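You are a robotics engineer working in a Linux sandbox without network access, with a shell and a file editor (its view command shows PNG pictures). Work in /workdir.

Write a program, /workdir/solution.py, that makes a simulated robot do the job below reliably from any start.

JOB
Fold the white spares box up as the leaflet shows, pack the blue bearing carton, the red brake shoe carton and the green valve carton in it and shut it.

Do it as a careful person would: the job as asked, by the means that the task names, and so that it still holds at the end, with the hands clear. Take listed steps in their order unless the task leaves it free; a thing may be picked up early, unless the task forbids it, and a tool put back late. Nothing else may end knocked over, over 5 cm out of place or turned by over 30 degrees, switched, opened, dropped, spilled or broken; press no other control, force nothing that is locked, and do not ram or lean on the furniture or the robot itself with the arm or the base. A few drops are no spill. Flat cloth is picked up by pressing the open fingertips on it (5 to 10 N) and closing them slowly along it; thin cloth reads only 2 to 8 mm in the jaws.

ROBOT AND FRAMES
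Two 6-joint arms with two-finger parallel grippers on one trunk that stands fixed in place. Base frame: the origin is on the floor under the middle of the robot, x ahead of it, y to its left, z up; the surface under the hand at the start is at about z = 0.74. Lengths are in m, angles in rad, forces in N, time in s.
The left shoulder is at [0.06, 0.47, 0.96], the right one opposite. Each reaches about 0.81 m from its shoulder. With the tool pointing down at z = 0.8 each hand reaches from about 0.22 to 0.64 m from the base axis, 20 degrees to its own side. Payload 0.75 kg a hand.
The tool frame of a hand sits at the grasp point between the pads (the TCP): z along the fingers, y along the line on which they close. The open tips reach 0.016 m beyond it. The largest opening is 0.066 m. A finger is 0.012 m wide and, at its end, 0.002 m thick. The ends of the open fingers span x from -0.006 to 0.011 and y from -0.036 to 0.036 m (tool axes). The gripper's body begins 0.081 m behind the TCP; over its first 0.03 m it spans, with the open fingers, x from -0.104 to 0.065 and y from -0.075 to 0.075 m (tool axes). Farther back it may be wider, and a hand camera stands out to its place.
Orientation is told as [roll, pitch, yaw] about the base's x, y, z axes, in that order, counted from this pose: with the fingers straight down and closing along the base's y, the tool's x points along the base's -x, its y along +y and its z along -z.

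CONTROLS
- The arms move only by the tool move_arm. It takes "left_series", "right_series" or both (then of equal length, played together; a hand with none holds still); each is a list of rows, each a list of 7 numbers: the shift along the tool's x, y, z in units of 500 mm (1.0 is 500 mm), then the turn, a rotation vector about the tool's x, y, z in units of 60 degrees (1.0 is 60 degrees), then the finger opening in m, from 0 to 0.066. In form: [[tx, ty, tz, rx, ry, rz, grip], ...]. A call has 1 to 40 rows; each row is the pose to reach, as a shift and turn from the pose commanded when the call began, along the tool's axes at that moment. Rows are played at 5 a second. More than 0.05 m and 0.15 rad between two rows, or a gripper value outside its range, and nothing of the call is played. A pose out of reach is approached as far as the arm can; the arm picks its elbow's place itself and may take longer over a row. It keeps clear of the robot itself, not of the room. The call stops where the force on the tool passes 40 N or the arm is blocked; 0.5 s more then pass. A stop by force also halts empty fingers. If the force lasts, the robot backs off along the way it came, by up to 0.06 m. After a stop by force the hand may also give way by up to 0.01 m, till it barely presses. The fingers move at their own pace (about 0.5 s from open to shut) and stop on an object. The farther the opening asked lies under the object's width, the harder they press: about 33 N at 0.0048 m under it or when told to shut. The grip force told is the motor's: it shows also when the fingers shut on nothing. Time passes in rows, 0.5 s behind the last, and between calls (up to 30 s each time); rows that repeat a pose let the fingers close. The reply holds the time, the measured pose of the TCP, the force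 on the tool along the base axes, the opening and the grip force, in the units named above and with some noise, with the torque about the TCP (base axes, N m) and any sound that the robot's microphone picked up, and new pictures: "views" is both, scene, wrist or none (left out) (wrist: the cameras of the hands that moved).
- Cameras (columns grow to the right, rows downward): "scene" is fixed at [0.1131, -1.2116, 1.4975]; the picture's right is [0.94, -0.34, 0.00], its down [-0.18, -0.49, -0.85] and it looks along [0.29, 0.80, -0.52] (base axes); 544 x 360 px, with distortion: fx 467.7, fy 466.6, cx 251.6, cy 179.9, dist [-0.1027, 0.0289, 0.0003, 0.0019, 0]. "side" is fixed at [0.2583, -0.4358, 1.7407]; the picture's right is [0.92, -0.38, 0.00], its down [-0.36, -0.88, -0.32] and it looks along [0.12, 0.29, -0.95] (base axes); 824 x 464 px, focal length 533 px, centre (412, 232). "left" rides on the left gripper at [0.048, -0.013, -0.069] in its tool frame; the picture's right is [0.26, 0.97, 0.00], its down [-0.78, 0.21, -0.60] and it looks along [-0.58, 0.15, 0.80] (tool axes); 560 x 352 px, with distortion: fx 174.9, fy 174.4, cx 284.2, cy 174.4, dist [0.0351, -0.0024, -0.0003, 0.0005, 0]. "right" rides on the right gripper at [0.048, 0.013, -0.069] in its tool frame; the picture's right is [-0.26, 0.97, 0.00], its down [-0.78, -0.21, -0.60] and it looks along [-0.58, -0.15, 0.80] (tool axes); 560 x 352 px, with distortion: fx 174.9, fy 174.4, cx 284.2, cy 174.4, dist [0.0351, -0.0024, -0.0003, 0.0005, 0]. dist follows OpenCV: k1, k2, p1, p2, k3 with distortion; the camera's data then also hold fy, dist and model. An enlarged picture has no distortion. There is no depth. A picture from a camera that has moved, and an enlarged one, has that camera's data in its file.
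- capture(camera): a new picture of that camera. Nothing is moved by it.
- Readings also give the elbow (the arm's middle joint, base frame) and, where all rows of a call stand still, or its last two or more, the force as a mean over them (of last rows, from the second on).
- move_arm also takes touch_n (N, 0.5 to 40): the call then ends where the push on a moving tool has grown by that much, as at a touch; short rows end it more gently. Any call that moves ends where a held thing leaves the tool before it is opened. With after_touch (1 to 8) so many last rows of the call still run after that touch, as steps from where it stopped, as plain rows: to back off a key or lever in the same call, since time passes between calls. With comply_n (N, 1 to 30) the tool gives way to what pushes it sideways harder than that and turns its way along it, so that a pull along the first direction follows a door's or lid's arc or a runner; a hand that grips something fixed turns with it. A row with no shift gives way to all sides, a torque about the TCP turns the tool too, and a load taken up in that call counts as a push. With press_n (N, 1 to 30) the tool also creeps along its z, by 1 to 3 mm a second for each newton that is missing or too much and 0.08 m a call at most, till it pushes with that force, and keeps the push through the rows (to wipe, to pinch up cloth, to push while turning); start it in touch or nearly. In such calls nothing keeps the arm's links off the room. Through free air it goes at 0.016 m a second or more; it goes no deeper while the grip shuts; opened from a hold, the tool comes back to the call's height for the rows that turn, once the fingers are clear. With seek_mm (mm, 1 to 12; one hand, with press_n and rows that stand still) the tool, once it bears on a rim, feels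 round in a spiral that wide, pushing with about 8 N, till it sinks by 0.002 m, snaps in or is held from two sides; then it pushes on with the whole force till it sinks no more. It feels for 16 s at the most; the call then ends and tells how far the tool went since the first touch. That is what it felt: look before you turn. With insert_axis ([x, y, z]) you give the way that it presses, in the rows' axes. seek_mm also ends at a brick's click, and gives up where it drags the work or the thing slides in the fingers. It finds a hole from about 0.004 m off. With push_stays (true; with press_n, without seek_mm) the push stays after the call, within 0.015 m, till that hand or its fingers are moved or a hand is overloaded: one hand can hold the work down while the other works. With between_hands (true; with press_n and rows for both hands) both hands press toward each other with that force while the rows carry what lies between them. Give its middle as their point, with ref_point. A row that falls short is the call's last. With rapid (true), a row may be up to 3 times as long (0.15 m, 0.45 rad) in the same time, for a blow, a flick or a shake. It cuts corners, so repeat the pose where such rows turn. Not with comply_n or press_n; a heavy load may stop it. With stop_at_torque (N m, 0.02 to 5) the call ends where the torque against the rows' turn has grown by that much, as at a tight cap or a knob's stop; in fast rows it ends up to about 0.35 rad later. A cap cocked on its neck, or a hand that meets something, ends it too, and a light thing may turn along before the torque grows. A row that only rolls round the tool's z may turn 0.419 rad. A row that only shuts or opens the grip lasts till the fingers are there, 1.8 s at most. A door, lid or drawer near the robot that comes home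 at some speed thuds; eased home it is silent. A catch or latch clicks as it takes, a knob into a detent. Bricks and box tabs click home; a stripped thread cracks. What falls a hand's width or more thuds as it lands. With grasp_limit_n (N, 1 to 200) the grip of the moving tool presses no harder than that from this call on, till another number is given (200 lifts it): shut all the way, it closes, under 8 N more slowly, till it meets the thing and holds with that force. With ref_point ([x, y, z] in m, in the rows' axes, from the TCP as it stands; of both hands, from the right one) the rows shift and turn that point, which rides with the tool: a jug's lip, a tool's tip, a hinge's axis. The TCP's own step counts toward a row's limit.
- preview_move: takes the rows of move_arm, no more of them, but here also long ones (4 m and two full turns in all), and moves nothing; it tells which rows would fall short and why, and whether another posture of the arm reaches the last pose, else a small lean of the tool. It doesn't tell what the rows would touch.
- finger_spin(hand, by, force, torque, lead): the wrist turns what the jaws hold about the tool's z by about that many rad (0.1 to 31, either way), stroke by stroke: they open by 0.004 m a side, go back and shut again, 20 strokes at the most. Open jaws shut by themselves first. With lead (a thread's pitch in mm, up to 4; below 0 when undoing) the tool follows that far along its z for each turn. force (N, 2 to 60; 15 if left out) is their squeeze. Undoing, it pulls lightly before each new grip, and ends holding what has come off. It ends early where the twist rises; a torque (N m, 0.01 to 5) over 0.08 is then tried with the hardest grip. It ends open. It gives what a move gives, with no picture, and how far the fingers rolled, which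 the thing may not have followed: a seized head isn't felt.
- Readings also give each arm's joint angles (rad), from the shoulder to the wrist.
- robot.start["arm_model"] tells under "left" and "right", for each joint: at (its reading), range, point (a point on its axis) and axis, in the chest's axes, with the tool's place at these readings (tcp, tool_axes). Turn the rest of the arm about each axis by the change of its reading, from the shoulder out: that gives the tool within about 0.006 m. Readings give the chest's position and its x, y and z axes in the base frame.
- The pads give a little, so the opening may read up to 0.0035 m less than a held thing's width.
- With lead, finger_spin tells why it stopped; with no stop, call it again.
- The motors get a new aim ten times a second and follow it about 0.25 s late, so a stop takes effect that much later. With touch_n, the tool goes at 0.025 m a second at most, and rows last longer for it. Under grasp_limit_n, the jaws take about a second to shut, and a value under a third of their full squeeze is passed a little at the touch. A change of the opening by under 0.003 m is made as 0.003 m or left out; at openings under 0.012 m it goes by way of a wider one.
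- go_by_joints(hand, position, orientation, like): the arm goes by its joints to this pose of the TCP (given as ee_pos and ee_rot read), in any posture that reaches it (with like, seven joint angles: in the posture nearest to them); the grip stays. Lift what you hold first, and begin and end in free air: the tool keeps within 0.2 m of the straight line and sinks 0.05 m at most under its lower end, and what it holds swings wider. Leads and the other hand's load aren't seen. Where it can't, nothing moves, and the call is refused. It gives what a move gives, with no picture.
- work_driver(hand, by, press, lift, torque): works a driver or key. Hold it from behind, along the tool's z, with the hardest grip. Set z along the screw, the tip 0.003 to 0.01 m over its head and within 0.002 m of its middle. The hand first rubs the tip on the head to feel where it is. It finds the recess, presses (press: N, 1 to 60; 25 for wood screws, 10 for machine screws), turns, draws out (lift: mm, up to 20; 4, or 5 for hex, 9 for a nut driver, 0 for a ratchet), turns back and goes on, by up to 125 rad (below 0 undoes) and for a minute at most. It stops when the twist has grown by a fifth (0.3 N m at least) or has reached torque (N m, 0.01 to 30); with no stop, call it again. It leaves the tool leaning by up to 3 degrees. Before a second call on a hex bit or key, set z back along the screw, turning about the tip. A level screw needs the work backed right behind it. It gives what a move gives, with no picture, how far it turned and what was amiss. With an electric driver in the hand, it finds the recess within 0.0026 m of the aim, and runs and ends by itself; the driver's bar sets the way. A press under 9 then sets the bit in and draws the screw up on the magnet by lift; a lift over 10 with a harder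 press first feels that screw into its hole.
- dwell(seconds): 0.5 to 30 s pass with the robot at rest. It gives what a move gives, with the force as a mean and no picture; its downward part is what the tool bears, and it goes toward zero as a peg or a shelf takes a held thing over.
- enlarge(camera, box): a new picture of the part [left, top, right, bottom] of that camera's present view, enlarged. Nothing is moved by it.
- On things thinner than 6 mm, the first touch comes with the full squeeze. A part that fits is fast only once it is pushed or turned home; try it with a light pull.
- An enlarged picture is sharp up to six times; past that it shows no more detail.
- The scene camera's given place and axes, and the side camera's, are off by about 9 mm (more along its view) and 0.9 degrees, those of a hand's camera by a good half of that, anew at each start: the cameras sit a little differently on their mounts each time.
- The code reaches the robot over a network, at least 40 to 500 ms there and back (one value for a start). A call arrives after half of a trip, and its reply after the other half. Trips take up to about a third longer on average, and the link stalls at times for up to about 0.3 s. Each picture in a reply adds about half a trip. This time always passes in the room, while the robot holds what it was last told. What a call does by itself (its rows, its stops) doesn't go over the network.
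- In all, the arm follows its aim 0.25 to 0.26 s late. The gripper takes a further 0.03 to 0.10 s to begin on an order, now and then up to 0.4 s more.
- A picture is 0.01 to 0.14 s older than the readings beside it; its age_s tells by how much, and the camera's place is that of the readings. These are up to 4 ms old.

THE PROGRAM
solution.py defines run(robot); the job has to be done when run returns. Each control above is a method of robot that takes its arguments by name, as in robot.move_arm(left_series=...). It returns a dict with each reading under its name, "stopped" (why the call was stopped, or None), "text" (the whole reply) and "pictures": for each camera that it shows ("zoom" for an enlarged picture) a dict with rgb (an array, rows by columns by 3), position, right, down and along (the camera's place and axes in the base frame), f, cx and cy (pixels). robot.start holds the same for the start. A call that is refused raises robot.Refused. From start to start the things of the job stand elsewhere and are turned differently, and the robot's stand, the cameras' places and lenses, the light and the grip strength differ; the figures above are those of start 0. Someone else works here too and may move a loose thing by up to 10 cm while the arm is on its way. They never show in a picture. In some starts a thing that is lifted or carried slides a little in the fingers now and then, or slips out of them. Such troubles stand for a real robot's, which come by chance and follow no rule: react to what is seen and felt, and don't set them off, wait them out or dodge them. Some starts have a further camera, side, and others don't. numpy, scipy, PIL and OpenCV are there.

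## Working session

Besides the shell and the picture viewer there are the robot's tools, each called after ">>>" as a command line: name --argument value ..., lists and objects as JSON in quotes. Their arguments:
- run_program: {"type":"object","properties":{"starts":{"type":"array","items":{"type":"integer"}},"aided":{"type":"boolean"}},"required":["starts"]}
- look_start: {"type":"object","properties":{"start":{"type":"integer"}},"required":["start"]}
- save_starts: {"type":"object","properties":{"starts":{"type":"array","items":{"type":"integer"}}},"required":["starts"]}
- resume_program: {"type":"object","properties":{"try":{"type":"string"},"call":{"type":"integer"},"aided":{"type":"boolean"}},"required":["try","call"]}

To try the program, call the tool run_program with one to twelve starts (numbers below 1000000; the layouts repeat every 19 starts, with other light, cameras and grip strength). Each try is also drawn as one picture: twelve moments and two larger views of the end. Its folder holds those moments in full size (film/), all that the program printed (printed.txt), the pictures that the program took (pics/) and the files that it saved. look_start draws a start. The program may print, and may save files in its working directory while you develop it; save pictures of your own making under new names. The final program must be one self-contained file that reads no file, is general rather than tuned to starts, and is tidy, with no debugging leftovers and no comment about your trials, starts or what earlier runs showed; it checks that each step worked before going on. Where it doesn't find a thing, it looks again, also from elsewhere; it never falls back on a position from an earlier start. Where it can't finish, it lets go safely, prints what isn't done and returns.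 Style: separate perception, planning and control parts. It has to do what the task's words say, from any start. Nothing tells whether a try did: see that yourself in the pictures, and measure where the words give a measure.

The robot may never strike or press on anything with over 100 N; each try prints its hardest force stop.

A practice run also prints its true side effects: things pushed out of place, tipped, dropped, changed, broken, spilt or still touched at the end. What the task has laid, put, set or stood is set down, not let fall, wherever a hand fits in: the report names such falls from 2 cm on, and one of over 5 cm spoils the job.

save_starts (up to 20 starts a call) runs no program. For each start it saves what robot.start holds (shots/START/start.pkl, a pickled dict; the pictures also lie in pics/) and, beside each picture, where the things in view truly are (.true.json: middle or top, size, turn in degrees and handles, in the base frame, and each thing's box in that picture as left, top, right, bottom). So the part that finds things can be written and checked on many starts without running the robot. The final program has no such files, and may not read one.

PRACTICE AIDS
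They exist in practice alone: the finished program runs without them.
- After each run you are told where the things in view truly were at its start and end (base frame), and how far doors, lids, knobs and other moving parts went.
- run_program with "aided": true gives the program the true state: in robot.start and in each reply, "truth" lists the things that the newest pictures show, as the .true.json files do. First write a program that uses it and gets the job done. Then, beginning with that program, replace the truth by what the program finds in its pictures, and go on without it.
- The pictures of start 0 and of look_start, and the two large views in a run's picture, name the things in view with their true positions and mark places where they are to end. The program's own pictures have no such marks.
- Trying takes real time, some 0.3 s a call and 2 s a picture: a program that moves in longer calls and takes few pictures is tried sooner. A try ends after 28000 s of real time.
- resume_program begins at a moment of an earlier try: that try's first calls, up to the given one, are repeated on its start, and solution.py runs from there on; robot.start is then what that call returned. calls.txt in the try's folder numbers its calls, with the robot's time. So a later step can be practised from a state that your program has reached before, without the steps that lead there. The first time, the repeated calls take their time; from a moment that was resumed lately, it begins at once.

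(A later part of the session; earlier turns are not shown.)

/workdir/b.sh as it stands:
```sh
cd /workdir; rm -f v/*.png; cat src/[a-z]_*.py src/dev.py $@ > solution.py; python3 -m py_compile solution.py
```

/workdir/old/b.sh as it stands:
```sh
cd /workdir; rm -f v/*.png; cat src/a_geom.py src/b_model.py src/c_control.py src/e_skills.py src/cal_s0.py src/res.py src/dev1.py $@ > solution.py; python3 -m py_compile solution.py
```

```bash
cd /workdir && cat src/e_survey.py src/g_job.py
```

```text
# ======================================================================================
# Looking around
# ======================================================================================

FLAT = {name: 0.0 for name in PANELS}


def aloft(point, lean=0.0, sideways=0.0, roll=0.0, arm=None):
    """Waypoint with open fingers that point down, leaning away from the arm's shoulder and across that way."""
    outward = EX if arm is None else arm.outward(point)
    return Way(pose(point, rot(cross(outward, EZ) * lean + outward * sideways) @ rot(EZ * roll) @ DOWN), OPEN)


PARKED = {"left": aloft([0.30, 0.30, TABLE + 0.27]), "right": aloft([0.32, -0.42, TABLE + 0.27])}


def sight_blank(rig, hand, shape, count):
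    """Look at the flat blank from many postures of one arm."""
    arm, dice = rig.arms[hand], np.random.default_rng(count)
    low, high = {"left": ((0.28, -0.10, 0.09), (0.48, 0.10, 0.20)), "right": ((0.29, -0.42, 0.07), (0.52, 0.0, 0.20))}[hand]
    middle = -np.sign(arm.chain.points[0, 1]) * 45 * DEG
    probe, sightings = rig.view(hand), []
    for roll in middle + np.linspace(-80, 80, count) * DEG:
        choices = []
        for _ in range(60):
            way = aloft(dice.uniform(low, high) + TABLE * EZ, *dice.uniform((-25, -30), (35, 30)) * DEG, roll, arm)
            if arm.reaches(way.tip):
                probe.pose = way.tip @ pose(-Chain.TIP) @ arm.chain.mount
                choices.append((len(Edges(shape, probe, EVERY_PANEL).point), way))
                if choices[-1][0] > 130:
                    break
        rig.move(**{hand: [max(choices, key=lambda choice: choice[0])[1]] * 2})
        view = rig.view(hand)
        camera = locate_camera(shape, view) or locate_camera(search_table(shape, [view]), view)
        if camera:
            sightings.append((hand, view, *camera))
    return sightings


def calibrate(rig):
    """Find the blank and learn from it how far the hands truly lie from their readings."""
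    chains = {hand: arm.chain for hand, arm in rig.arms.items()}
    shape = Shape(pose([0.42, -0.1, TABLE]), FLAT)
    for count in (12, 13, 14):
        sightings = []
        for hand, y in (("right", -0.15), ("left", 0.04)):
            rig.move(**{**{other: [PARKED[other]] for other in HANDS}, hand: [aloft([0.31, y, TABLE + 0.29])]})
            if hand == "right":
                shape = search_table(shape, [rig.view(hand)])
            sightings += sight_blank(rig, hand, shape, count)
        views = {hand: [view for name, view, *_ in sightings if name == hand] for hand in HANDS}
        if min(map(len, views.values())) < 7:
            continue
        place, misfits = fit_arms(chains, sightings, shape.pose)
        if np.percentile(misfits, 85) < 5:
            for hand in HANDS:
                fit_tip(chains[hand], views[hand])
            return Shape(place, FLAT)
    raise Trouble("the flat box is not to be found")


class Box:
    """What is known of the box, and the looks that keep it up to date."""

    LOOKOUTS = (((-0.085, -0.05), 0, 10), ((0.0, -0.13), 90, 8), ((0.02, -0.03), 0, 5), ((-0.02, -0.22), 60, 5))

    def __init__(self, rig, shape):
        self.rig, self.shape = rig, shape

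    @property
    def pose(self):
        return self.shape.pose

    @property
    def angles(self):
        return self.shape.angles

    def expect(self, **degrees):
        self.shape = self.shape.bent({name: angle * DEG for name, angle in degrees.items()})

    def survey(self, worked):
        """Look at the whole box from above, from two places or, if it does not show as thought, from more."""
        views, middle = [], np.clip(self.pose[:3, 3], (0.37, -0.25, TABLE), (0.43, -0.08, TABLE))
        height = max(0.15, np.vstack(self.shape.corners())[:, 2].max() - TABLE + 0.06)
        for offset, roll, lean in self.LOOKOUTS:
            axes = rot(EZ * roll * DEG) @ rot(-EY * lean * DEG) @ DOWN
            self.rig.move([PARKED["left"]], [Way(pose(middle + [*offset, height], axes), OPEN)] * 2)
            views.append(self.rig.view("right"))
            if len(views) > 1:
                if self.adopt(self.shape, views, worked) or self.adopt(search_table(self.shape, views), views, worked):
                    return
                height = max(height, 0.22)
        raise Trouble("the box is not to be made out")

    def adopt(self, guess, views, worked):
        views = [copy.copy(view) for view in views]
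        shape = track(guess, views, worked)
        if fits(shape, views):
            self.shape = shape
        return self.shape is shape

    def follow(self, hand):
        """Take up, from where a hand is, how far the box has slid during the work."""
        self.adopt(self.shape, [self.rig.view(hand)], {})

    def confirm(self, hand):
        """Make sure, from where a hand is, that the box has stayed put."""
        views = [self.rig.view(hand)]
        shape = refine(self.shape, views, (5, 3, 2), [0.7 * MM, 0.7 * MM, 0.3 * DEG], {}, CAMERA_PLAY)[0]
        if not fits(shape, views, 0.4, 0):
            raise Trouble("the box has moved")
        self.shape = shape


class Finder:
    """Finds cartons with the left hand's camera."""

    LOOKOUTS = (aloft([0.35, 0.16, TABLE + 0.24]), aloft([0.50, 0.20, TABLE + 0.20], roll=-15 * DEG),
                aloft([0.37, 0.03, TABLE + 0.17], roll=-75 * DEG), aloft([0.28, 0.06, TABLE + 0.18]),
                aloft([0.42, 0.34, TABLE + 0.22]))

    def __init__(self, rig):
        self.rig = rig

    def glimpse(self, colour, near, radius):
        """The carton, if it shows within this radius of a point from where the hand is."""
        view = self.rig.view("left")
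        spots = sorted(patches(view, colour), key=lambda spot: np.linalg.norm(spot - near))
        for spot in [spot for spot in spots if np.linalg.norm(spot - near) < radius][:3]:
            pixels = view.project(spot + 0.065 * np.array([EX, EY, -EX, -EY]))
            part = np.clip([pixels.min(0), pixels.max(0)], 0, view.white.shape[::-1])
            carton = fit_carton(self.rig.view("left", part.ravel().tolist()), colour, spot)
            if carton:
                return carton
        return None

    def find(self, colour):
        for lookout in self.LOOKOUTS:
            self.rig.move([lookout] * 2, [PARKED["right"]])
            carton = self.glimpse(colour, np.array([0.46, 0.08, TABLE]), 0.42)
            if carton:
                return carton
        raise Trouble(f"the {colour} carton is not to be found")

    def room(self, carton):
        views = []
        for lookout in self.LOOKOUTS[:2]:
            self.rig.move([lookout] * 2)
            views.append(self.rig.view("left"))
        return room_around(views, carton)


# ======================================================================================
# The job
# ======================================================================================


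class Job:
    """The steps of the leaflet, each repeated until the pictures show that it has worked."""

    def __init__(self, rig):
        self.rig, self.box, self.place = rig, None, FOLDING_PLACE

    def degrees(self, name):
        return self.box.angles[name] / DEG

    def attempt(self, action):
        try:
            action()
        except Trouble as trouble:
            print(f"Starting this step afresh: {trouble}")
            self.rig.let_go()

    def keep_in_place(self, slack):
        for _ in range(4):
            gap = pose_gap(self.place, self.box.pose)
            if max(np.linalg.norm(gap[:3]), 0.15 * abs(gap[5])) < slack:
                return
            self.attempt(lambda: move_box(self.box, self.place))
            self.box.survey({})
            slack += 2 * MM

    def repeat(self, action, done, worked, tries, slack=0.018):
        """Do the action until it is done. `worked` gives the creases it bends, with the angles they may end at."""
        for _ in range(tries):
            if not done():
                self.keep_in_place(slack)
                self.attempt(action)
                self.box.survey(worked)
        if not done():
            raise Trouble("the card does not stay as it should: " + ", ".join(worked))

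    def stand_up(self, name, aside, hold, least):
        self.repeat(lambda: Folder(self.box, name, aside).work(hold), lambda: self.degrees(name) > least, {name: (0, 99)}, 10)

    def find_box(self):
        self.box = Box(self.rig, calibrate(self.rig))

    def raise_sides(self):
        self.keep_in_place(8 * MM)
        for name in ("near side", "far side"):
            self.stand_up(name, -0.03, 15, 82)

    def turn_ears_in(self):
        for name in ("far front ear", "far back ear", "near back ear", "near front ear"):
            self.repeat(lambda: fold_ear(self.box, name), lambda: self.degrees(name) > 82, {name: (0, 105)}, 4)

    def raise_front(self):
        self.stand_up("inner", 0.0, SETTING_TIME, 68)
        self.repeat(lambda: Roller(self.box).work(), lambda: self.degrees("front") > 44, {"front": (0, 69), "inner": (60, 105)}, 7)

    def make_room(self):
        packer = Packer(self.box)
        for colour in CARTONS:
            for _ in range(3):
                carton = packer.finder.find(colour)
                if not crowds(carton.spot, PACKING_PLACE):
                    break
                self.attempt(lambda: packer.shift(colour, carton, PACKING_PLACE))
        self.place = PACKING_PLACE

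    def locked(self):
        return self.degrees("front") > 83 and slope("inner", self.box.angles) > 250 * DEG

    def lock_front(self):
        self.repeat(lambda: Locker(self.box).work(), self.locked, {"front": (42, 90), "inner": (2, 104)}, 4, 5 * MM)

    def raise_lid(self):
        for name, aside in (("near wing", 0.0), ("far wing", 0.0), ("flap", -0.02)):
            self.stand_up(name, aside, 8, 80)
        self.repeat(lambda: Closer(self.box).raise_lid(), lambda: self.degrees("back") > 27, {"back": (0, 60), "lid": (-3, 24)},
                    4, 8 * MM)

    def pack(self):
        self.keep_in_place(0.012)
        packer = Packer(self.box)
        for colour in CARTONS:
            for _ in range(7):
                carton = packer.finder.find(colour)
                if stowed(carton, self.box.pose):
                    break
                if crowds(carton.spot, self.box.pose, -0.012) or not in_reach(carton.spot, packer.arm):
                    self.attempt(lambda: packer.shift(colour, carton, self.box.pose))
                else:
                    self.attempt(lambda: packer.pack(colour, carton))
            else:
                raise Trouble(f"the {colour} carton does not get into the box")
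        self.box.survey({"back": (15, 60)})

    def shut(self):
        self.repeat(lambda: Closer(self.box).shut(), lambda: slope("lid", self.box.angles) > 177 * DEG,
                    {"back": (29, 89), "lid": (2, 95)}, 3)


def run(robot):
    job = Job(Rig(robot))
    steps = [("finding the box", job.find_box), ("raising the side walls", job.raise_sides),
             ("turning the ears in", job.turn_ears_in), ("raising the front wall", job.raise_front),
             ("making room for the box", job.make_room), ("locking the front wall", job.lock_front),
             ("folding the lid up", job.raise_lid), ("packing the cartons", job.pack), ("shutting the box", job.shut)]
    for number, (_, step) in enumerate(steps):
        try:
            step()
        except Trouble as trouble:
            job.rig.let_go()
            print(f"Stopped, as {trouble}. Not done: {', '.join(name for name, _ in steps[number:])}.")
            return
    print("The box is folded, packed and shut.")
```

```bash
cd /workdir && cat src/f_skills.py; cat src/dev.py
```

```text
# ======================================================================================
# Skills
# ======================================================================================

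SETTING_TIME = 4.0
CLEAR = 0.10


class Crease:
    """Moves of one hand in the plane across a crease. Points in it are (outward, up) from the crease."""

    def __init__(self, box, name, aside=0.0, hand="right"):
        self.box, self.rig, self.arm = box, box.rig, box.rig.arms[hand]
        self.name, self.aside, self.length = name, aside, PANELS[name].length

    @property
    def frame(self):
        return self.box.pose @ PANELS[self.name].frame(self.aside)

    @property
    def angle(self):
        return self.box.angles[self.name]

    def way(self, inner, tilt, span, grip=None, push=(0, 0)):
        """Waypoint with the inner fingertip at this point and the outer one `span` from it."""
        closing, frame = np.array([np.cos(tilt), 0, np.sin(tilt)]), self.frame
        middle, axes = apply(frame, np.array([inner[0], 0, inner[1]]) + closing * span / 2), frame[:3, :3]
        tip = pose(middle, self.arm.grasp_axes(axes @ cross(EY, closing), axes @ closing))
        return Way(tip, span if grip is None else grip, axes @ [push[0], 0, push[1]])

    def go(self, ways, **options):
        self.rig.move(**{self.arm.name: ways}, **options)

    def arrive(self, ways):
        """Come over the work through free air and see that the box is still there."""
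        self.rig.travel(**{self.arm.name: ways})
        self.box.confirm(self.arm.name)


class Folder(Crease):
    """Raises a panel that lies flat on the table.

    One fingertip pins the card just inside the crease while the other bites the panel's edge, and the hand
    tips over. Once the edge stays high enough the panel is taken between the pads and bent past upright.
    """

    PIN = (0, -17)
    BITE_N = 12
    LEVEL = -2.4 * DEG
    TIPPED = 44 * DEG
    RAISED = 19 * DEG
    TAKEN = 80 * DEG
    ROOT = 15 * MM
    AWAY = (-0.01, 0.04)

    def __init__(self, box, name, aside=0.0):
        super().__init__(box, name, aside)
        self.inset = min(8 * MM, (OPEN - self.length) / 2)
        self.wide = self.length + 2 * self.inset

    def clasp(self, angle, grip, root):
        """Waypoint with the pads on both faces of the panel, which stands at this angle."""
        return self.way(root * ray(angle), angle - 90 * DEG, 0, grip)

    def hover(self, height):
        return self.way((-self.inset, height), self.LEVEL, self.wide)

    def work(self, hold=SETTING_TIME):
        if self.angle < self.RAISED:
            self.arrive([self.hover(CLEAR), self.hover(0.05)])
            self.bite()
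        else:
            self.bend(self.take(), hold)

    def bite(self, least=0.0, hold=0.0):
        def pin(tilt):
            return np.array([0, CARD / 2]) - self.inset * ray(tilt if self.inset < 0 else 0)

        span = self.inset + self.length * np.cos(self.angle)
        self.go([self.hover(0.02), self.hover(3 * MM), self.way(pin(0), self.LEVEL, self.wide, None, self.PIN)], step=0.008)
        self.go([self.way(pin(0), self.LEVEL, span, max(least, span - 10 * MM), self.PIN)] * 3, grasp_limit_n=self.BITE_N)
        span = self.arm.opening
        self.go([self.way(pin(tilt), tilt, span - max(self.inset, 0) * (1 - np.cos(tilt)), max(least, span - 12 * MM), self.PIN)
                 for tilt in np.linspace(0, self.TIPPED, 8)])
        if hold:
            self.rig.wait(hold)
        tilt, span = self.TIPPED, self.arm.opening
        self.go([self.way(pin(tilt) + [0, 3 * MM], tilt, span, span + 4 * MM)] +
                [self.way(pin(tilt) + [0, 5 * MM], tilt, wider) for wider in np.linspace(span, OPEN, 4)[1:]] +
                [self.way(pin(tilt) + self.AWAY, tilt, OPEN), self.hover(CLEAR)], grasp_limit_n=200)

    def take(self):
        """Close the jaws so that the edge stays put on the outer pad while the inner fingertip levers the panel up.

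        Gives how far from the crease the fingertips end.
        """
        taken = max(self.angle, self.TAKEN)
        depth = min(self.length * np.sin(self.angle) - MM, self.length - self.ROOT)
        along, closing = ray(taken), ray(taken - 90 * DEG)

        def way(span, grip, above=0.0):
            edge = self.length * ray(taken - np.arctan2(span, depth))
            return self.way(edge + (above - depth) * along - span * closing, taken - 90 * DEG, span, grip)

        span = depth * np.tan(taken - self.angle)
        wide = max(span + 14 * MM, 0.03)
        self.arrive([way(span, OPEN, CLEAR), way(span, OPEN, depth + 0.03)])
        self.go([way(span, wide, above) for above in (depth + 5 * MM, depth + 5 * MM, 0)], step=0.01)
        self.go([way(span, span + CARD)] + [way(less, 0) for less in np.linspace(span, 0, 4)[1:]] + [way(0, 0)])
        self.go([way(0, 0)] * 2, grasp_limit_n=199)
        if self.arm.squeeze < 25:
            self.go([way(0, self.arm.opening + 3 * MM), way(0, 0), way(0, 0)])
        return self.length - depth

    def bend(self, root, hold):
        """Bend the panel as far as the gripper's body lets it, wait for the crease to set, and ease it back."""
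        def sweep(first, last):
            return [self.clasp(angle, 0, root) for angle in np.linspace(first, last, int(abs(last - first) / (6 * DEG)) + 2)]

        furthest = np.pi - np.arctan2(0.082, root + 0.097)
        self.go(sweep(max(self.angle, self.TAKEN), furthest))
        self.rig.wait(hold)
        rest = rest_angle(furthest)
        self.go(sweep(furthest, rest) + [self.clasp(rest, 0.04, root)] * 2 + [self.clasp(rest, 0.04, CLEAR)])

    def carry(self, goal):
        """Take the box by this standing wall and slide it to the goal."""
        up = self.angle
        self.arrive([self.clasp(up, OPEN, root) for root in (CLEAR, 0.08)])
        self.go([self.clasp(up, grip, self.ROOT) for grip in (0.04, 0, 0)], step=0.015)
        self.box.shape = Shape(goal, self.box.angles)
        self.go([self.clasp(up, grip, self.ROOT) for grip in (0, 0, 0, 0.04, 0.04)] + [self.clasp(up, 0.04, CLEAR)],
                step=0.02)


class Roller(Folder):
    """Raises the front wall, at whose rim the inner wall already stands up."""

    AWAY = (-0.045, 0.06)

    def __init__(self, box):
        super().__init__(box, "front")
        self.length += PANELS["top"].length + CARD / 2
        self.wide = OPEN

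    def work(self, hold=SETTING_TIME):
        rim = self.length * np.cos(self.angle) + PANELS["inner"].length * max(np.cos(slope("inner", self.box.angles)), 0)
        self.inset = min(4 * MM, OPEN - rim)
        self.arrive([self.way((rim + 8 * MM - OPEN, height), self.LEVEL, OPEN) for height in (0.12, CLEAR)])
        self.go([self.way((rim + 8 * MM - OPEN, 0.03), self.LEVEL, OPEN)])
        self.bite(43 * MM, hold)


class Locker(Crease):
    """Stands the front wall up and rolls the inner wall over the ears, straddling both like a clothes peg."""

    # Height of the outer fingertip (mm), tilt (degrees), span (mm), inward and downward push (N).
    PEG = np.array([(46, -30, 66, 4.7, 0), (46, -30, 50, 4, 0), (44, -3, 43, 2, 4), (26, -2, 33, 1.5, 10),
                    (14, -1, 20, 1.5, 10), (6, 0, 9.6, 2, 5)])
    TILT = -30 * DEG

    def __init__(self, box):
        super().__init__(box, "front", 0.04, "left")

    def peg(self, height, tilt, span, inward=0.0, downward=0.0):
        inner = np.array([CARD / 2, height * MM]) - span * MM * ray(tilt * DEG)
        return self.way(inner, tilt * DEG, span * MM, push=(-inward, -downward))

    def shove(self, angle, slack=0.0):
        """Waypoint with the outer fingertip just under the rim and the other beyond the inner wall."""
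        outer = 0.046 * ray(angle) + (CARD / 2 + slack) * ray(angle - 90 * DEG)
        return self.way(outer - OPEN * ray(self.TILT), self.TILT, OPEN, push=7 * (angle - self.angle) * ray(angle + 90 * DEG))

    def work(self):
        def pin(height, push=0.0):
            return Way(self.box.pose @ pose([0.04, -0.115, height], tool_axes([0, 0.35, -1], -EX)), 0.06, -EZ * push)

        def press(height, push=0.0, y=0.077):
            return Way(self.box.pose @ pose([-0.075, y, height], tool_axes([0.1, 0, -1], -EX)), 0, -EZ * push)

        rig, clicks = self.rig, self.rig.clicks
        rig.travel(right=[pin(CLEAR), pin(0.03)])
        rig.move(right=[pin(CARD), pin(CARD, 22)], step=0.008)
        self.arrive([self.way((0.01, height), self.TILT, OPEN) for height in (0.15, 0.12)])
        self.go([self.shove(self.angle, 0.01)], step=0.015)
        self.go([self.shove(angle) for angle in np.linspace(self.angle, 90 * DEG, 7)])
        self.box.expect(front=90, top=82, inner=98)
        for first, last in zip(self.PEG, self.PEG[1:]):
            self.go([self.peg(*shape) for shape in np.linspace(first, last, 6)[1:]], step=0.008)
        rig.wait(2)
        rig.travel(right=[pin(CARD), pin(CLEAR), press(0.09, y=-0.08), press(0.08), press(0.075)])
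        self.box.follow("right")
        rig.move(right=[press(0.07), press(0.06)], step=0.008)
        with contextlib.suppress(Trouble):
            for force in (16, 24, 30, 34, 38, 42):
                rig.move(right=[press(RIM, force)] * 2)
                if rig.clicks >= clicks + 2:
                    break
        rig.move(right=[press(0.06), press(0.075), press(CLEAR, y=-0.1)])
        self.go([self.peg(*shape[:3]) for shape in self.PEG[::-1]] + [self.way((-0.03, 0.13), self.TILT, OPEN)], step=0.008)


def fold_ear(box, name):
    """While the left hand pins the blank, take an ear between the pads from above and turn it about its crease."""
    rig, ear = box.rig, PANELS[name]
    side, first, lean = PANELS[ear.parent], round(box.angles[name] / DEG), box.angles[ear.parent]

    def way(angle, grip, height=30 * MM, lean=87 * DEG):
        tip = side.crease + side.outward * height + ear.outward * (abs(ear.crease[1]) + 46 * MM)
        axes = tool_axes(-side.outward, -EZ * ear.outward[1])
        return Way(box.pose @ folded(name, {ear.parent: lean, name: angle * DEG}) @ pose(tip, axes), grip)

    def pin(height, push=0.0):
        spot = apply(box.pose, [0.015 - 0.045 * side.outward[0], 0.166, height])
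        return stand(rig.arms["left"], spot, 36 * DEG, push, 0.055)

    rig.travel(left=[pin(CLEAR), pin(0.03)], right=[way(80, OPEN, 0.12), way(first, OPEN, CLEAR), way(first, OPEN, 0.08)])
    box.confirm("right")
    rig.move([pin(CARD), pin(0, 15)], [way(first, 0.04, 0.06, lean)], step=0.008)
    rig.move(right=[way(first, grip, lean=lean) for grip in (0.04, 0, 0)] +
             [way(angle, 0) for angle in [*range(first, 154, 7), 154]], step=0.015)
    rig.wait(SETTING_TIME)
    rig.move(right=[way(angle, 0) for angle in range(154, 89, -8)] + [way(90, grip) for grip in (0, 0.03, 0.03)] +
             [way(90, 0.03, CLEAR)])
    rig.move([pin(0), pin(0.03), pin(CLEAR)])


def stand(arm, point, lean, push=0.0, grip=0.0):
    """Waypoint for fingertips on a point, leaning toward the arm's shoulder and pressing down."""
    outward = arm.outward(point)
    axes = arm.grasp_axes(outward * np.sin(lean) - EZ * np.cos(lean), cross(EZ, outward))
    return Way(pose(point + EZ * 4.5 * MM * np.sin(lean), axes), grip, -EZ * push)


def drag(rig, strokes, force, grip=0.0):
    """Slide a thing over the table under the fingertips. Each hand's stroke is (from, to, lean)."""
    paths = [{}, {}, {}]
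    for hand, (first, last, lean) in strokes.items():
        arm, pull = rig.arms[hand], 0.3 * force * (last - first) / max(np.linalg.norm(last - first), 5 * MM)
        start, end = (stand(arm, point - 2.5 * MM * EZ, lean, force, grip) for point in (first, last))
        paths[0][hand] = [stand(arm, first, lean, 0, grip), start]
        paths[1][hand] = [Way(way.tip, grip, way.push + pull) for way in (start, end)]
        paths[2][hand] = [stand(arm, last + height * EZ, lean, 0, grip) for height in (0, 0.03, 0.08)]
    for path, step in zip(paths, (0.008, 0.02, 0.04)):
        rig.move(**path, step=step)


def slide_blank(box, goal):
    """Drag the flat blank to the goal, with both hands if both reach it."""
    rig, spots = box.rig, {"right": ((0, -0.110, CARD), 10 * DEG), "left": ((0, 0.166, CARD), 35 * DEG)}
    if not rig.arms["left"].reaches(stand(rig.arms["left"], apply(box.pose, spots["left"][0]), 35 * DEG).tip):
        spots = {"right": ((0, -0.06, CARD), 20 * DEG)}
    rig.travel(**{hand: [stand(rig.arms[hand], apply(box.pose, spot) + height * EZ, lean) for height in (0.12, 0.04)]
                  for hand, (spot, lean) in spots.items()})
    box.confirm("right")
    drag(rig, {hand: (apply(box.pose, spot), apply(goal, spot), lean) for hand, (spot, lean) in spots.items()}, 10)
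    box.shape = Shape(goal, box.angles)


def move_box(box, goal):
    """Bring the box to the goal, by a side wall if one stands."""
    walls = [Folder(box, name, -0.01) for name in ("far side", "near side") if box.angles[name] > 70 * DEG]
    for wall in walls:
        tip = wall.clasp(wall.angle, 0, CLEAR).tip
        if wall.arm.reaches(tip) and wall.arm.reaches(goal @ inverse(box.pose) @ tip):
            return wall.carry(goal)
    return slide_blank(box, goal)


class Closer(Crease):
    """Swings the back wall and the lid over with the right hand, while the left holds the rim or tucks the flap."""

    SLANT = -65 * DEG

    def __init__(self, box):
        super().__init__(box, "back")
        self.helper = Crease(box, "front", 0.0, "left")

    def on_rim(self, away=0.0, push=(0, 0)):
        """Waypoint with one left fingertip on top of the front rim and the other against the front wall."""
        return self.helper.way((-4.5 * MM + away / 2, RIM - CARD / 2 + away), -40 * DEG, 8 * MM, push=push)

    def hold_rim(self):
        self.helper.arrive([self.on_rim(0.07), self.on_rim(0.03)])
        self.helper.go([self.on_rim(4 * MM), self.on_rim(), self.on_rim(0, (-1, -16))], step=0.008)

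    def raise_lid(self):
        """Take the lid by a wing, stand it upright until the back crease has set, and ease it back."""
        def way(angle, grip, away=0.0):
            along = np.array([0, np.sin(36 * DEG), -np.cos(36 * DEG)])
            tip = pose([PANELS["near wing"].crease[0], -0.187, 0.012] - along * away, tool_axes(along, -EX))
            return Way(self.box.pose @ folded("lid", {"back": angle * DEG}) @ tip, grip)

        first, self.helper.aside = round(self.angle / DEG), 0.03
        self.hold_rim()
        self.arrive([way(first, OPEN, 0.13), way(first, OPEN, 0.07)])
        self.go([way(first, 0.03)], step=0.01)
        self.box.expect(back=40)
        self.go([way(first, 0)] * 3 + [way(angle, 0) for angle in [*range(first, 90, 5), 90]])
        self.rig.wait(2 * SETTING_TIME)
        self.go([way(angle, 0) for angle in range(90, 44, -5)] + [way(45, 0.03)] * 3 + [way(45, 0.03, 0.13)])
        self.helper.go([self.on_rim(), self.on_rim(0.06)])

    def astride(self, lid, push):
        """Waypoint with one fingertip on the upright back wall and the other on the lid, at this angle in degrees."""
        lid, tilt = lid * DEG, (lid / 18 - 50) * DEG
        spot = np.array([0, self.length]) + 0.045 * ray(90 * DEG + lid) + CARD / 2 * ray(lid)
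        return self.way(spot, tilt, (CARD / 2 - spot[0]) / np.cos(tilt), push=-push * ray(lid))

    def on_flap(self, lid, flap, push=0.0, away=0.0):
        """Waypoint with the left fingertips on the flap, at these angles in degrees."""
        hinge = np.array([-2 * PANELS["front"].crease[1], self.length]) + PANELS["lid"].length * ray((90 - lid) * DEG)
        spot = hinge + 0.02 * ray((90 - lid - flap) * DEG) + (CARD / 2 + away) * ray((180 - lid - flap) * DEG)
        return self.helper.way(spot, -50 * DEG, 0, push=(-push, 0))

    def shut(self):
        rig = self.rig
        self.hold_rim()
        rig.travel(right=[self.way((0.21, 0.22), -30 * DEG, 0), self.way((0.21, 0.1), self.SLANT, 0)])
        self.go([self.way(point, self.SLANT, 0) for point in ((0.19, 0.07), (0.08, 0.07), (0.04, 0.09))] +
                [self.astride(0, 1)], step=0.012)
        self.box.expect(back=90, lid=45)
        self.go([self.astride(lid, 3) for lid in range(0, 51, 5)])
        self.helper.go([self.on_rim(), self.helper.way((0.03, 0.065), -50 * DEG, 0), self.on_flap(67, 84, away=0.035)], step=0.015)
        self.go([self.astride(lid, 5) for lid in range(52, 69, 4)])
        self.helper.go([self.on_flap(67, 84, away=0.01), self.on_flap(67, 84), self.on_flap(67, 104, 5)], step=0.005)
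        lids = (70, 73, 76, 78, 80)
        rig.move([self.on_flap(lid, 104, 5) for lid in lids], [self.astride(lid + 1, 6) for lid in lids])
        self.helper.go([self.on_flap(80, 98), self.on_flap(78, 80, away=0.04)], step=0.015)
        self.box.expect(back=89, lid=92)
        self.go([self.astride(lid, 8) for lid in (83, 86, 90)] + [self.astride(90, 14)])
        rig.wait(2 * SETTING_TIME)
        self.go([self.astride(90, 0), self.way((-0.02, 0.09), -45 * DEG, OPEN), self.way((-0.02, 0.16), -20 * DEG, OPEN)])


class Packer:
    """Handles the cartons with the left hand."""

    SQUEEZE_N = 14
    BITE = 0.012

    def __init__(self, box):
        self.box, self.rig, self.arm, self.finder = box, box.rig, box.rig.arms["left"], Finder(box.rig)

    def sight(self, colour, carton):
        """The carton as it lies now, seen from close by."""
        seen = self.finder.glimpse(colour, carton.spot, 0.06)
        if not seen or np.linalg.norm(seen.spot - carton.spot) > 0.012:
            raise Trouble(f"the {colour} carton has moved")
        return seen

    def shift(self, colour, carton, place):
        """Slide a carton to where the hand can take it once the box is at this place."""
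        goal = handy_spot(self.finder.room(carton), carton, self.arm, place)
        top, move = carton.size[2] * EZ, goal - carton.spot
        lean = least_lean(self.arm, lambda lean: stand(self.arm, carton.spot + CLEAR * EZ, lean).tip)
        self.rig.travel(left=[stand(self.arm, carton.spot + top + height * EZ, lean, 0, OPEN) for height in (0.11, 0.07)])
        spot = self.sight(colour, carton).spot + top
        drag(self.rig, {"left": (spot, spot + move, lean)}, 6, 0.015)

    def pack(self, colour, carton):
        def over(height, grip):
            return Way(pose(carton.spot + height * EZ, self.arm.grasp_axes(-EZ, carton.pose[:3, 1])), grip)

        def inside(height, lean):
            axes = self.box.pose[:3, :3]
            along = axes @ [0, -np.sin(lean), -np.cos(lean)]
            return pose(apply(self.box.pose, [*BERTHS[colour], CARD + height]), self.arm.grasp_axes(along, axes[:, 0]))

        rig, width, low = self.rig, carton.size[1], carton.size[2] - self.BITE
        lean = least_lean(self.arm, lambda lean: inside(CLEAR, lean))
        rig.travel(left=[over(0.13, OPEN), over(CLEAR, OPEN)])
        carton = self.sight(colour, carton)
        rig.move([over(low + 0.03, width + 0.016)])
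        rig.move([over(low, width + 0.016)], step=0.008)
        rig.move([over(low, 0)] * 3, grasp_limit_n=self.SQUEEZE_N)
        if abs(self.arm.opening - width) > 6 * MM:
            raise Trouble(f"the {colour} carton is not in the jaws")
        rig.move([over(low + 0.08, 0), Way(inside(low + 0.08, lean), 0)], step=0.03, carrying=True)
        rig.move([Way(inside(low + 3 * MM, lean), 0), Way(inside(low, lean), 0, -2 * EZ)], step=0.01, carrying=True)
        rig.move([Way(inside(height, lean), width + 6 * MM) for height in (low, low, low + 0.02, 0.11)], step=0.02,
                 grasp_limit_n=200)


import pickle,builtins,time as _time
np.set_printoptions(suppress=True,linewidth=200)
def print(*a,**k):
    with open('out.txt','a') as f: builtins.print(*a,**k,file=f)
def dump(name,x):
    with open(name,'ab') as f: pickle.dump(x,f)
NAMES={'right back ear':'near back ear','right side':'near side','back wall':'back','right lid wing':'near wing','right front ear':'near front ear','lid':'lid','front wall':'front','left back ear':'far back ear','left side':'far side','left lid wing':'far wing','left front ear':'far front ear','inner wall':'inner','wall top':'top','lid flap':'flap'}
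short=lambda n: ''.join(w[0] for w in n.split()) if ' ' in n else n
_Rig=Rig
T0=_time.time()
class Rig(_Rig):
    quiet=False
    def __init__(s,robot):
        global RIG; RIG=s
        _Rig.__init__(s,robot); s.n=0; s.ang={}; s.B=np.eye(4); s.shown={}; s.things={}; s.npic=0
        s.truth(robot.start)
    def truth(s,r):
        T=r.get('truth') or []; A=[];W=[];b=None
        for t in T:
            s.things[t['name']]=t
            if t['name']=='white spares box': b=t; A.append(0); W.append(complex(*t['centre'][:2]))
            elif t['name'][17:] in NAMES: s.ang[NAMES[t['name'][17:]]]=t['now']*DEG
        PV={'back wall':-81.5j,'front wall':81.5j,'right side':-101.5,'left side':101.5}
        for t in T:
            if t['name'][17:] in PV: A.append(PV[t['name'][17:]]*MM); W.append(complex(*t['pivot'][:2]))
        if b:
            A=np.array(A);W=np.array(W); y0=(b['yaw']-180)*DEG
            yaw=wrap(y0+np.clip(wrap(np.angle(((W-W.mean())*np.conj(A-A.mean())).sum())-y0),-.5*DEG,.5*DEG)*(len(A)>2)); c=W.mean()-A.mean()*np.exp(1j*yaw)
            s.B=pose([c.real,c.imag,0.74],rot(EZ*yaw)); s.bs='box %.3f %.3f %.1f'%(c.real,c.imag,yaw/DEG)+(' tilt %s'%b['tilt'] if b['tilt'] else '')
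    def view(s,hand,part=None):
        v=_Rig.view(s,hand,part); v.id=(hand if part is None else 'zoom',s.npic-1); v.hand=hand; v.sense=s.arms[hand].sense; v.wh=s.arms[hand].white; return v
    def call(s,name,**kw):
        r=_Rig.call(s,name,**kw); s.n+=1; s.t=r.get('time',getattr(s,'t',0)); s.truth(r); o=[]; s.npic+=name in('capture','enlarge')
        for h,a in s.arms.items():
            if h+'_series' in kw and not s.quiet:
                Bi=inverse(BOX.pose if 'BOX' in globals() else s.B); f=lambda v:'(%s)'%' '.join('%.0f'%x for x in v)
                o+=[h[0]+f((Bi@a.tip)[:3,3]*1000),'e'+f(Bi[:3,:3]@(a.tip-a.wanted)[:3,3]*1000),'g%.1f/%.0f'%(a.opening*1000,a.squeeze)]
        if hasattr(s,'bs') and (np.abs(pose_gap(s.B,s.shown.get('B',np.eye(4)))*[1,1,1,0,0,.1]).max()>0.002 or 'tilt' in s.bs and r.get('truth')): o.append(s.bs); s.shown['B']=s.B
        for k,v in s.ang.items():
            if abs(v-s.shown.get(k,0))>1.4*DEG: o.append('%s %.0f'%(short(k),v/DEG)); s.shown[k]=v
        for k,t in s.things.items():
            if 'carton' in k and k.split()[0] in ('red','green','blue') and np.abs(np.array(t['centre'])-s.shown.get(k,0)).max()>0.0025:
                o.append('%s %s %s%s'%(k.split()[0],t['centre'],t['yaw'],' tilt %s'%t['tilt'] if t.get('tilt') else '')); s.shown[k]=np.array(t['centre'])
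        if r.get('stopped'): o.append('STOP '+r['stopped'][:110])
        o+=[k+str(r[k]) for k in r if 'out of reach' in k]+[l for l in r.get('text','').split('\n') if 'heard' in l]
        if o: print(s.n,'t%.0f'%s.t,*o)
        dump('log.pkl',dict(n=s.n,name=name,kw=kw,ang=dict(s.ang),B=s.B,wall=_time.time()-T0,cpu=_time.process_time(),arms={h:dict(aim=a.aim,wanted_q=a.wanted_q,q=a.q,sense=a.sense,push=a.push,grip=a.grip,trims=a.trims,white=a.white) for h,a in s.arms.items()},
            box=(BOX.pose,dict(BOX.angles)) if 'BOX' in globals() else None,reply={k:v for k,v in r.items() if k not in('pictures','truth')}))
        return r
def vrec(v): return dict(id=v.id,q=v.q,sense=v.sense,white=v.wh)
_fit_arms=fit_arms
def fit_arms(chains,sightings,place):
    box,m=_fit_arms(chains,sightings,place); g=pose_gap(box,RIG.B); RIG.gauge=box@inverse(RIG.B)
    print('CAL gauge',(g[:2]*1000).round(1),round(g[5]/DEG,2),[sum(s[0]==h for s in sightings) for h in HANDS],m.round(1))
    dump('sight.pkl',([(h,vrec(v),T,C) for h,v,T,C in sightings],place,RIG.B)); return box,m
_calibrate=calibrate
def calibrate(rig):
    rig.quiet=True; sh=_calibrate(rig); rig.quiet=False
    for h,a in rig.arms.items(): print('CAL',h,'tip',(a.chain.tip*1000).round(1),'mount',(a.chain.errors[18:21]*1000).round(1),'joints',(a.chain.errors[:6]/DEG).round(1),'wall %.0f cpu %.0f'%(_time.time()-T0,_time.process_time()))
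    dump('cal.pkl',({h:a.chain.__dict__ for h,a in rig.arms.items()},rig.gauge)); return sh
def perr(P):
    g=pose_gap(P,RIG.gauge@RIG.B); return 'err(%.1f %.1f %.1f)'%(g[0]*1000,g[1]*1000,g[5]/DEG) if RIG.ang else 'at(%.3f %.3f %.1f)'%(P[0,3],P[1,3],np.arctan2(P[1,0],P[0,0])/DEG)
_Box=Box
class Box(_Box):
    def __init__(s,*a):
        global BOX; _Box.__init__(s,*a); BOX=s
    def survey(s,worked):
        s.rig.quiet=True
        try: _Box.survey(s,worked)
        finally: s.rig.quiet=False
    def adopt(s,guess,views,worked):
        ok=_Box.adopt(s,guess,views,worked); R=s.rig
        dump('looks.pkl',dict(n=R.n,guess=(guess.pose,guess.angles),views=[vrec(v) for v in views],worked=worked,B=R.gauge@R.B,ang=dict(R.ang),out=(s.pose,s.angles),ok=ok))
        print(R.n,' LOOK',ok,'%d/%d'%support(s.shape,views),perr(s.pose),*['%s %.0f/%.0f'%(short(k),v/DEG,R.ang.get(k,0)/DEG) for k,v in s.angles.items() if k in worked or R.ang and abs(v-R.ang.get(k,0))>3*DEG])
        return ok
_fit_carton=fit_carton
def fit_carton(view,colour,near):
    c=_fit_carton(view,colour,near); t=[t for k,t in RIG.things.items() if k.startswith(colour) and 'carton' in k]
    dump('cartons.pkl',dict(n=RIG.n,view=vrec(view),colour=colour,near=near,t=t))
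    print(RIG.n,' CARTON',colour,near.round(3)[:2],c and (c.size*1000,(apply(inverse(BOX.pose),c.spot)[:2]*1000).round())+(('err',((c.spot-apply(RIG.gauge,t[0]['centre']))[:2]*1000).round(1),round(float((np.arctan2(c.pose[1,0],c.pose[0,0])/DEG-t[0]['yaw']+90)%180-90))) if t else ()))
    return c
def _wrap(name):
    f=getattr(Job,name)
    def g(s,*a):
        if 'RES' in globals():
            if not RES.get('on') and name!=RES['step']:
                if s.box is None: s.box=Box(s.rig,Shape(*RES['box']))
                if name=='make_room': s.place=PACKING_PLACE
                return
            RES['on']=True
        print('==',name,'call',s.rig.n,'wall %.0f cpu %.0f'%(_time.time()-T0,_time.process_time())); f(s,*a)
        if 'RES' in globals() and name==RES['last']: raise Trouble('practice ends')
    setattr(Job,name,g)
for _n in 'find_box raise_sides turn_ears_in raise_front make_room lock_front raise_lid pack shut'.split(): _wrap(_n)
_init=Rig.__init__
def _resumed(s,robot):
    if 'RES' not in globals(): return _init(s,robot)
    st=dict(RES['reply'],**robot.start); st.update(arm_model=RES['AM'],pictures={h:dict(position=[0,0,0],right=EX,down=EY,along=EZ) for h in HANDS}); robot.start.update(st)
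    _init(s,robot); s.n=RES['n']; s.ang=RES['ang']; s.shown=dict(s.ang); s.B=RES['B']; s.gauge=RES['gauge']
    for h,a in s.arms.items(): a.chain.__dict__.update(RES['chains'][h]); a.__dict__.update(RES['arms'][h])
Rig.__init__=_resumed
```

```bash
cd /workdir && sh b.sh && timeout 560 python3 tools/mock.py 1 2 3 4 5 6 7 8 9 10 11 12 13 14 15 16 18 2>&1 | cut -c1-200 | tail -70
```

```text
  mock: right raise_lid/stand_up/work/bite/go 0.0001 [ 0.45  0.58  2.03 -2.02  0.15  0.66]
  mock: right raise_lid/stand_up/work/bend/go 0.0 [ 0.46  0.48  2.09 -1.7   0.15  0.35]
The box is folded, packed and shut.
1 mock ok 628 211
  mock: right raise_lid/stand_up/work/bite/go 0.0001 [ 0.45  0.58  2.03 -2.02  0.15  0.66]
  mock: right raise_lid/stand_up/work/bend/go 0.0 [ 0.46  0.48  2.09 -1.7   0.15  0.35]
The box is folded, packed and shut.
2 mock ok 628 211
  mock: right raise_lid/stand_up/work/bite/go 0.0001 [ 0.45  0.58  2.03 -2.01  0.15  0.66]
  mock: right raise_lid/stand_up/work/bend/go 0.0 [ 0.46  0.48  2.09 -1.7   0.15  0.35]
The box is folded, packed and shut.
3 mock ok 625 211
  mock: right raise_lid/stand_up/work/bite/go 0.0001 [ 0.45  0.58  2.04 -2.02  0.15  0.66]
  mock: right raise_lid/stand_up/work/bend/go 0.0 [ 0.46  0.48  2.09 -1.7   0.15  0.35]
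The box is folded, packed and shut.
4 mock ok 630 211
  mock: right raise_lid/stand_up/work/bite/go 0.0001 [ 0.45  0.58  2.03 -2.02  0.15  0.66]
  mock: right raise_lid/stand_up/work/bend/go 0.0 [ 0.46  0.48  2.09 -1.7   0.15  0.35]
The box is folded, packed and shut.
5 mock ok 629 211
  mock: right raise_lid/stand_up/work/bite/go 0.0001 [ 0.45  0.58  2.03 -2.02  0.15  0.66]
  mock: right raise_lid/stand_up/work/bend/go 0.0 [ 0.46  0.48  2.09 -1.7   0.15  0.35]
The box is folded, packed and shut.
6 mock ok 628 211
  mock: right raise_lid/stand_up/work/bite/go 0.0001 [ 0.45  0.58  2.03 -2.02  0.15  0.66]
  mock: right raise_lid/stand_up/work/bend/go 0.0 [ 0.46  0.48  2.09 -1.71  0.15  0.35]
The box is folded, packed and shut.
7 mock ok 629 211
  mock: right raise_lid/stand_up/work/bite/go 0.0001 [ 0.45  0.58  2.03 -2.02  0.15  0.66]
  mock: right raise_lid/stand_up/work/bend/go 0.0 [ 0.46  0.48  2.09 -1.7   0.15  0.35]
The box is folded, packed and shut.
8 mock ok 639 216
  mock: right raise_lid/stand_up/work/bite/go 0.0001 [ 0.45  0.58  2.03 -2.01  0.15  0.66]
  mock: right raise_lid/stand_up/work/bend/go 0.0 [ 0.46  0.48  2.09 -1.7   0.15  0.35]
The box is folded, packed and shut.
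9 mock ok 637 216
  mock: right raise_lid/stand_up/work/bite/go 0.0001 [ 0.45  0.58  2.03 -2.01  0.15  0.66]
  mock: right raise_lid/stand_up/work/bend/go 0.0 [ 0.46  0.48  2.09 -1.7   0.15  0.35]
The box is folded, packed and shut.
10 mock ok 614 206
  mock: right raise_lid/stand_up/work/bite/go 0.0001 [ 0.45  0.58  2.03 -2.02  0.15  0.66]
  mock: right raise_lid/stand_up/work/bend/go 0.0 [ 0.46  0.48  2.09 -1.7   0.15  0.35]
The box is folded, packed and shut.
11 mock ok 622 211
  mock: right raise_lid/stand_up/work/bite/go 0.0001 [ 0.45  0.58  2.03 -2.02  0.15  0.66]
  mock: right raise_lid/stand_up/work/bend/go 0.0 [ 0.46  0.48  2.09 -1.7   0.15  0.35]
The box is folded, packed and shut.
12 mock ok 626 211
  mock: right raise_lid/stand_up/work/bite/go 0.0001 [ 0.45  0.58  2.03 -2.01  0.15  0.66]
  mock: right raise_lid/stand_up/work/bend/go 0.0 [ 0.46  0.48  2.09 -1.7   0.15  0.35]
The box is folded, packed and shut.
13 mock ok 615 206
  mock: right raise_lid/stand_up/work/bite/go 0.0001 [ 0.45  0.58  2.03 -2.02  0.15  0.66]
  mock: right raise_lid/stand_up/work/bend/go 0.0 [ 0.46  0.48  2.09 -1.71  0.15  0.36]
The box is folded, packed and shut.
14 mock ok 630 211
  mock: right raise_lid/stand_up/work/bite/go 0.0001 [ 0.45  0.58  2.03 -2.02  0.15  0.66]
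  mock: right raise_lid/stand_up/work/bend/go 0.0 [ 0.46  0.48  2.09 -1.7   0.15  0.35]
The box is folded, packed and shut.
15 mock ok 616 206
  mock: right raise_lid/stand_up/work/bite/go 0.0001 [ 0.45  0.58  2.03 -2.01  0.15  0.66]
  mock: right raise_lid/stand_up/work/bend/go 0.0 [ 0.46  0.48  2.09 -1.7   0.15  0.35]
The box is folded, packed and shut.
16 mock ok 627 211
  mock: right raise_lid/stand_up/work/bite/go 0.0001 [ 0.45  0.58  2.03 -2.01  0.15  0.66]
  mock: right raise_lid/stand_up/work/bend/go 0.0 [ 0.46  0.48  2.09 -1.7   0.15  0.35]
The box is folded, packed and shut.
18 mock ok 626 211
```

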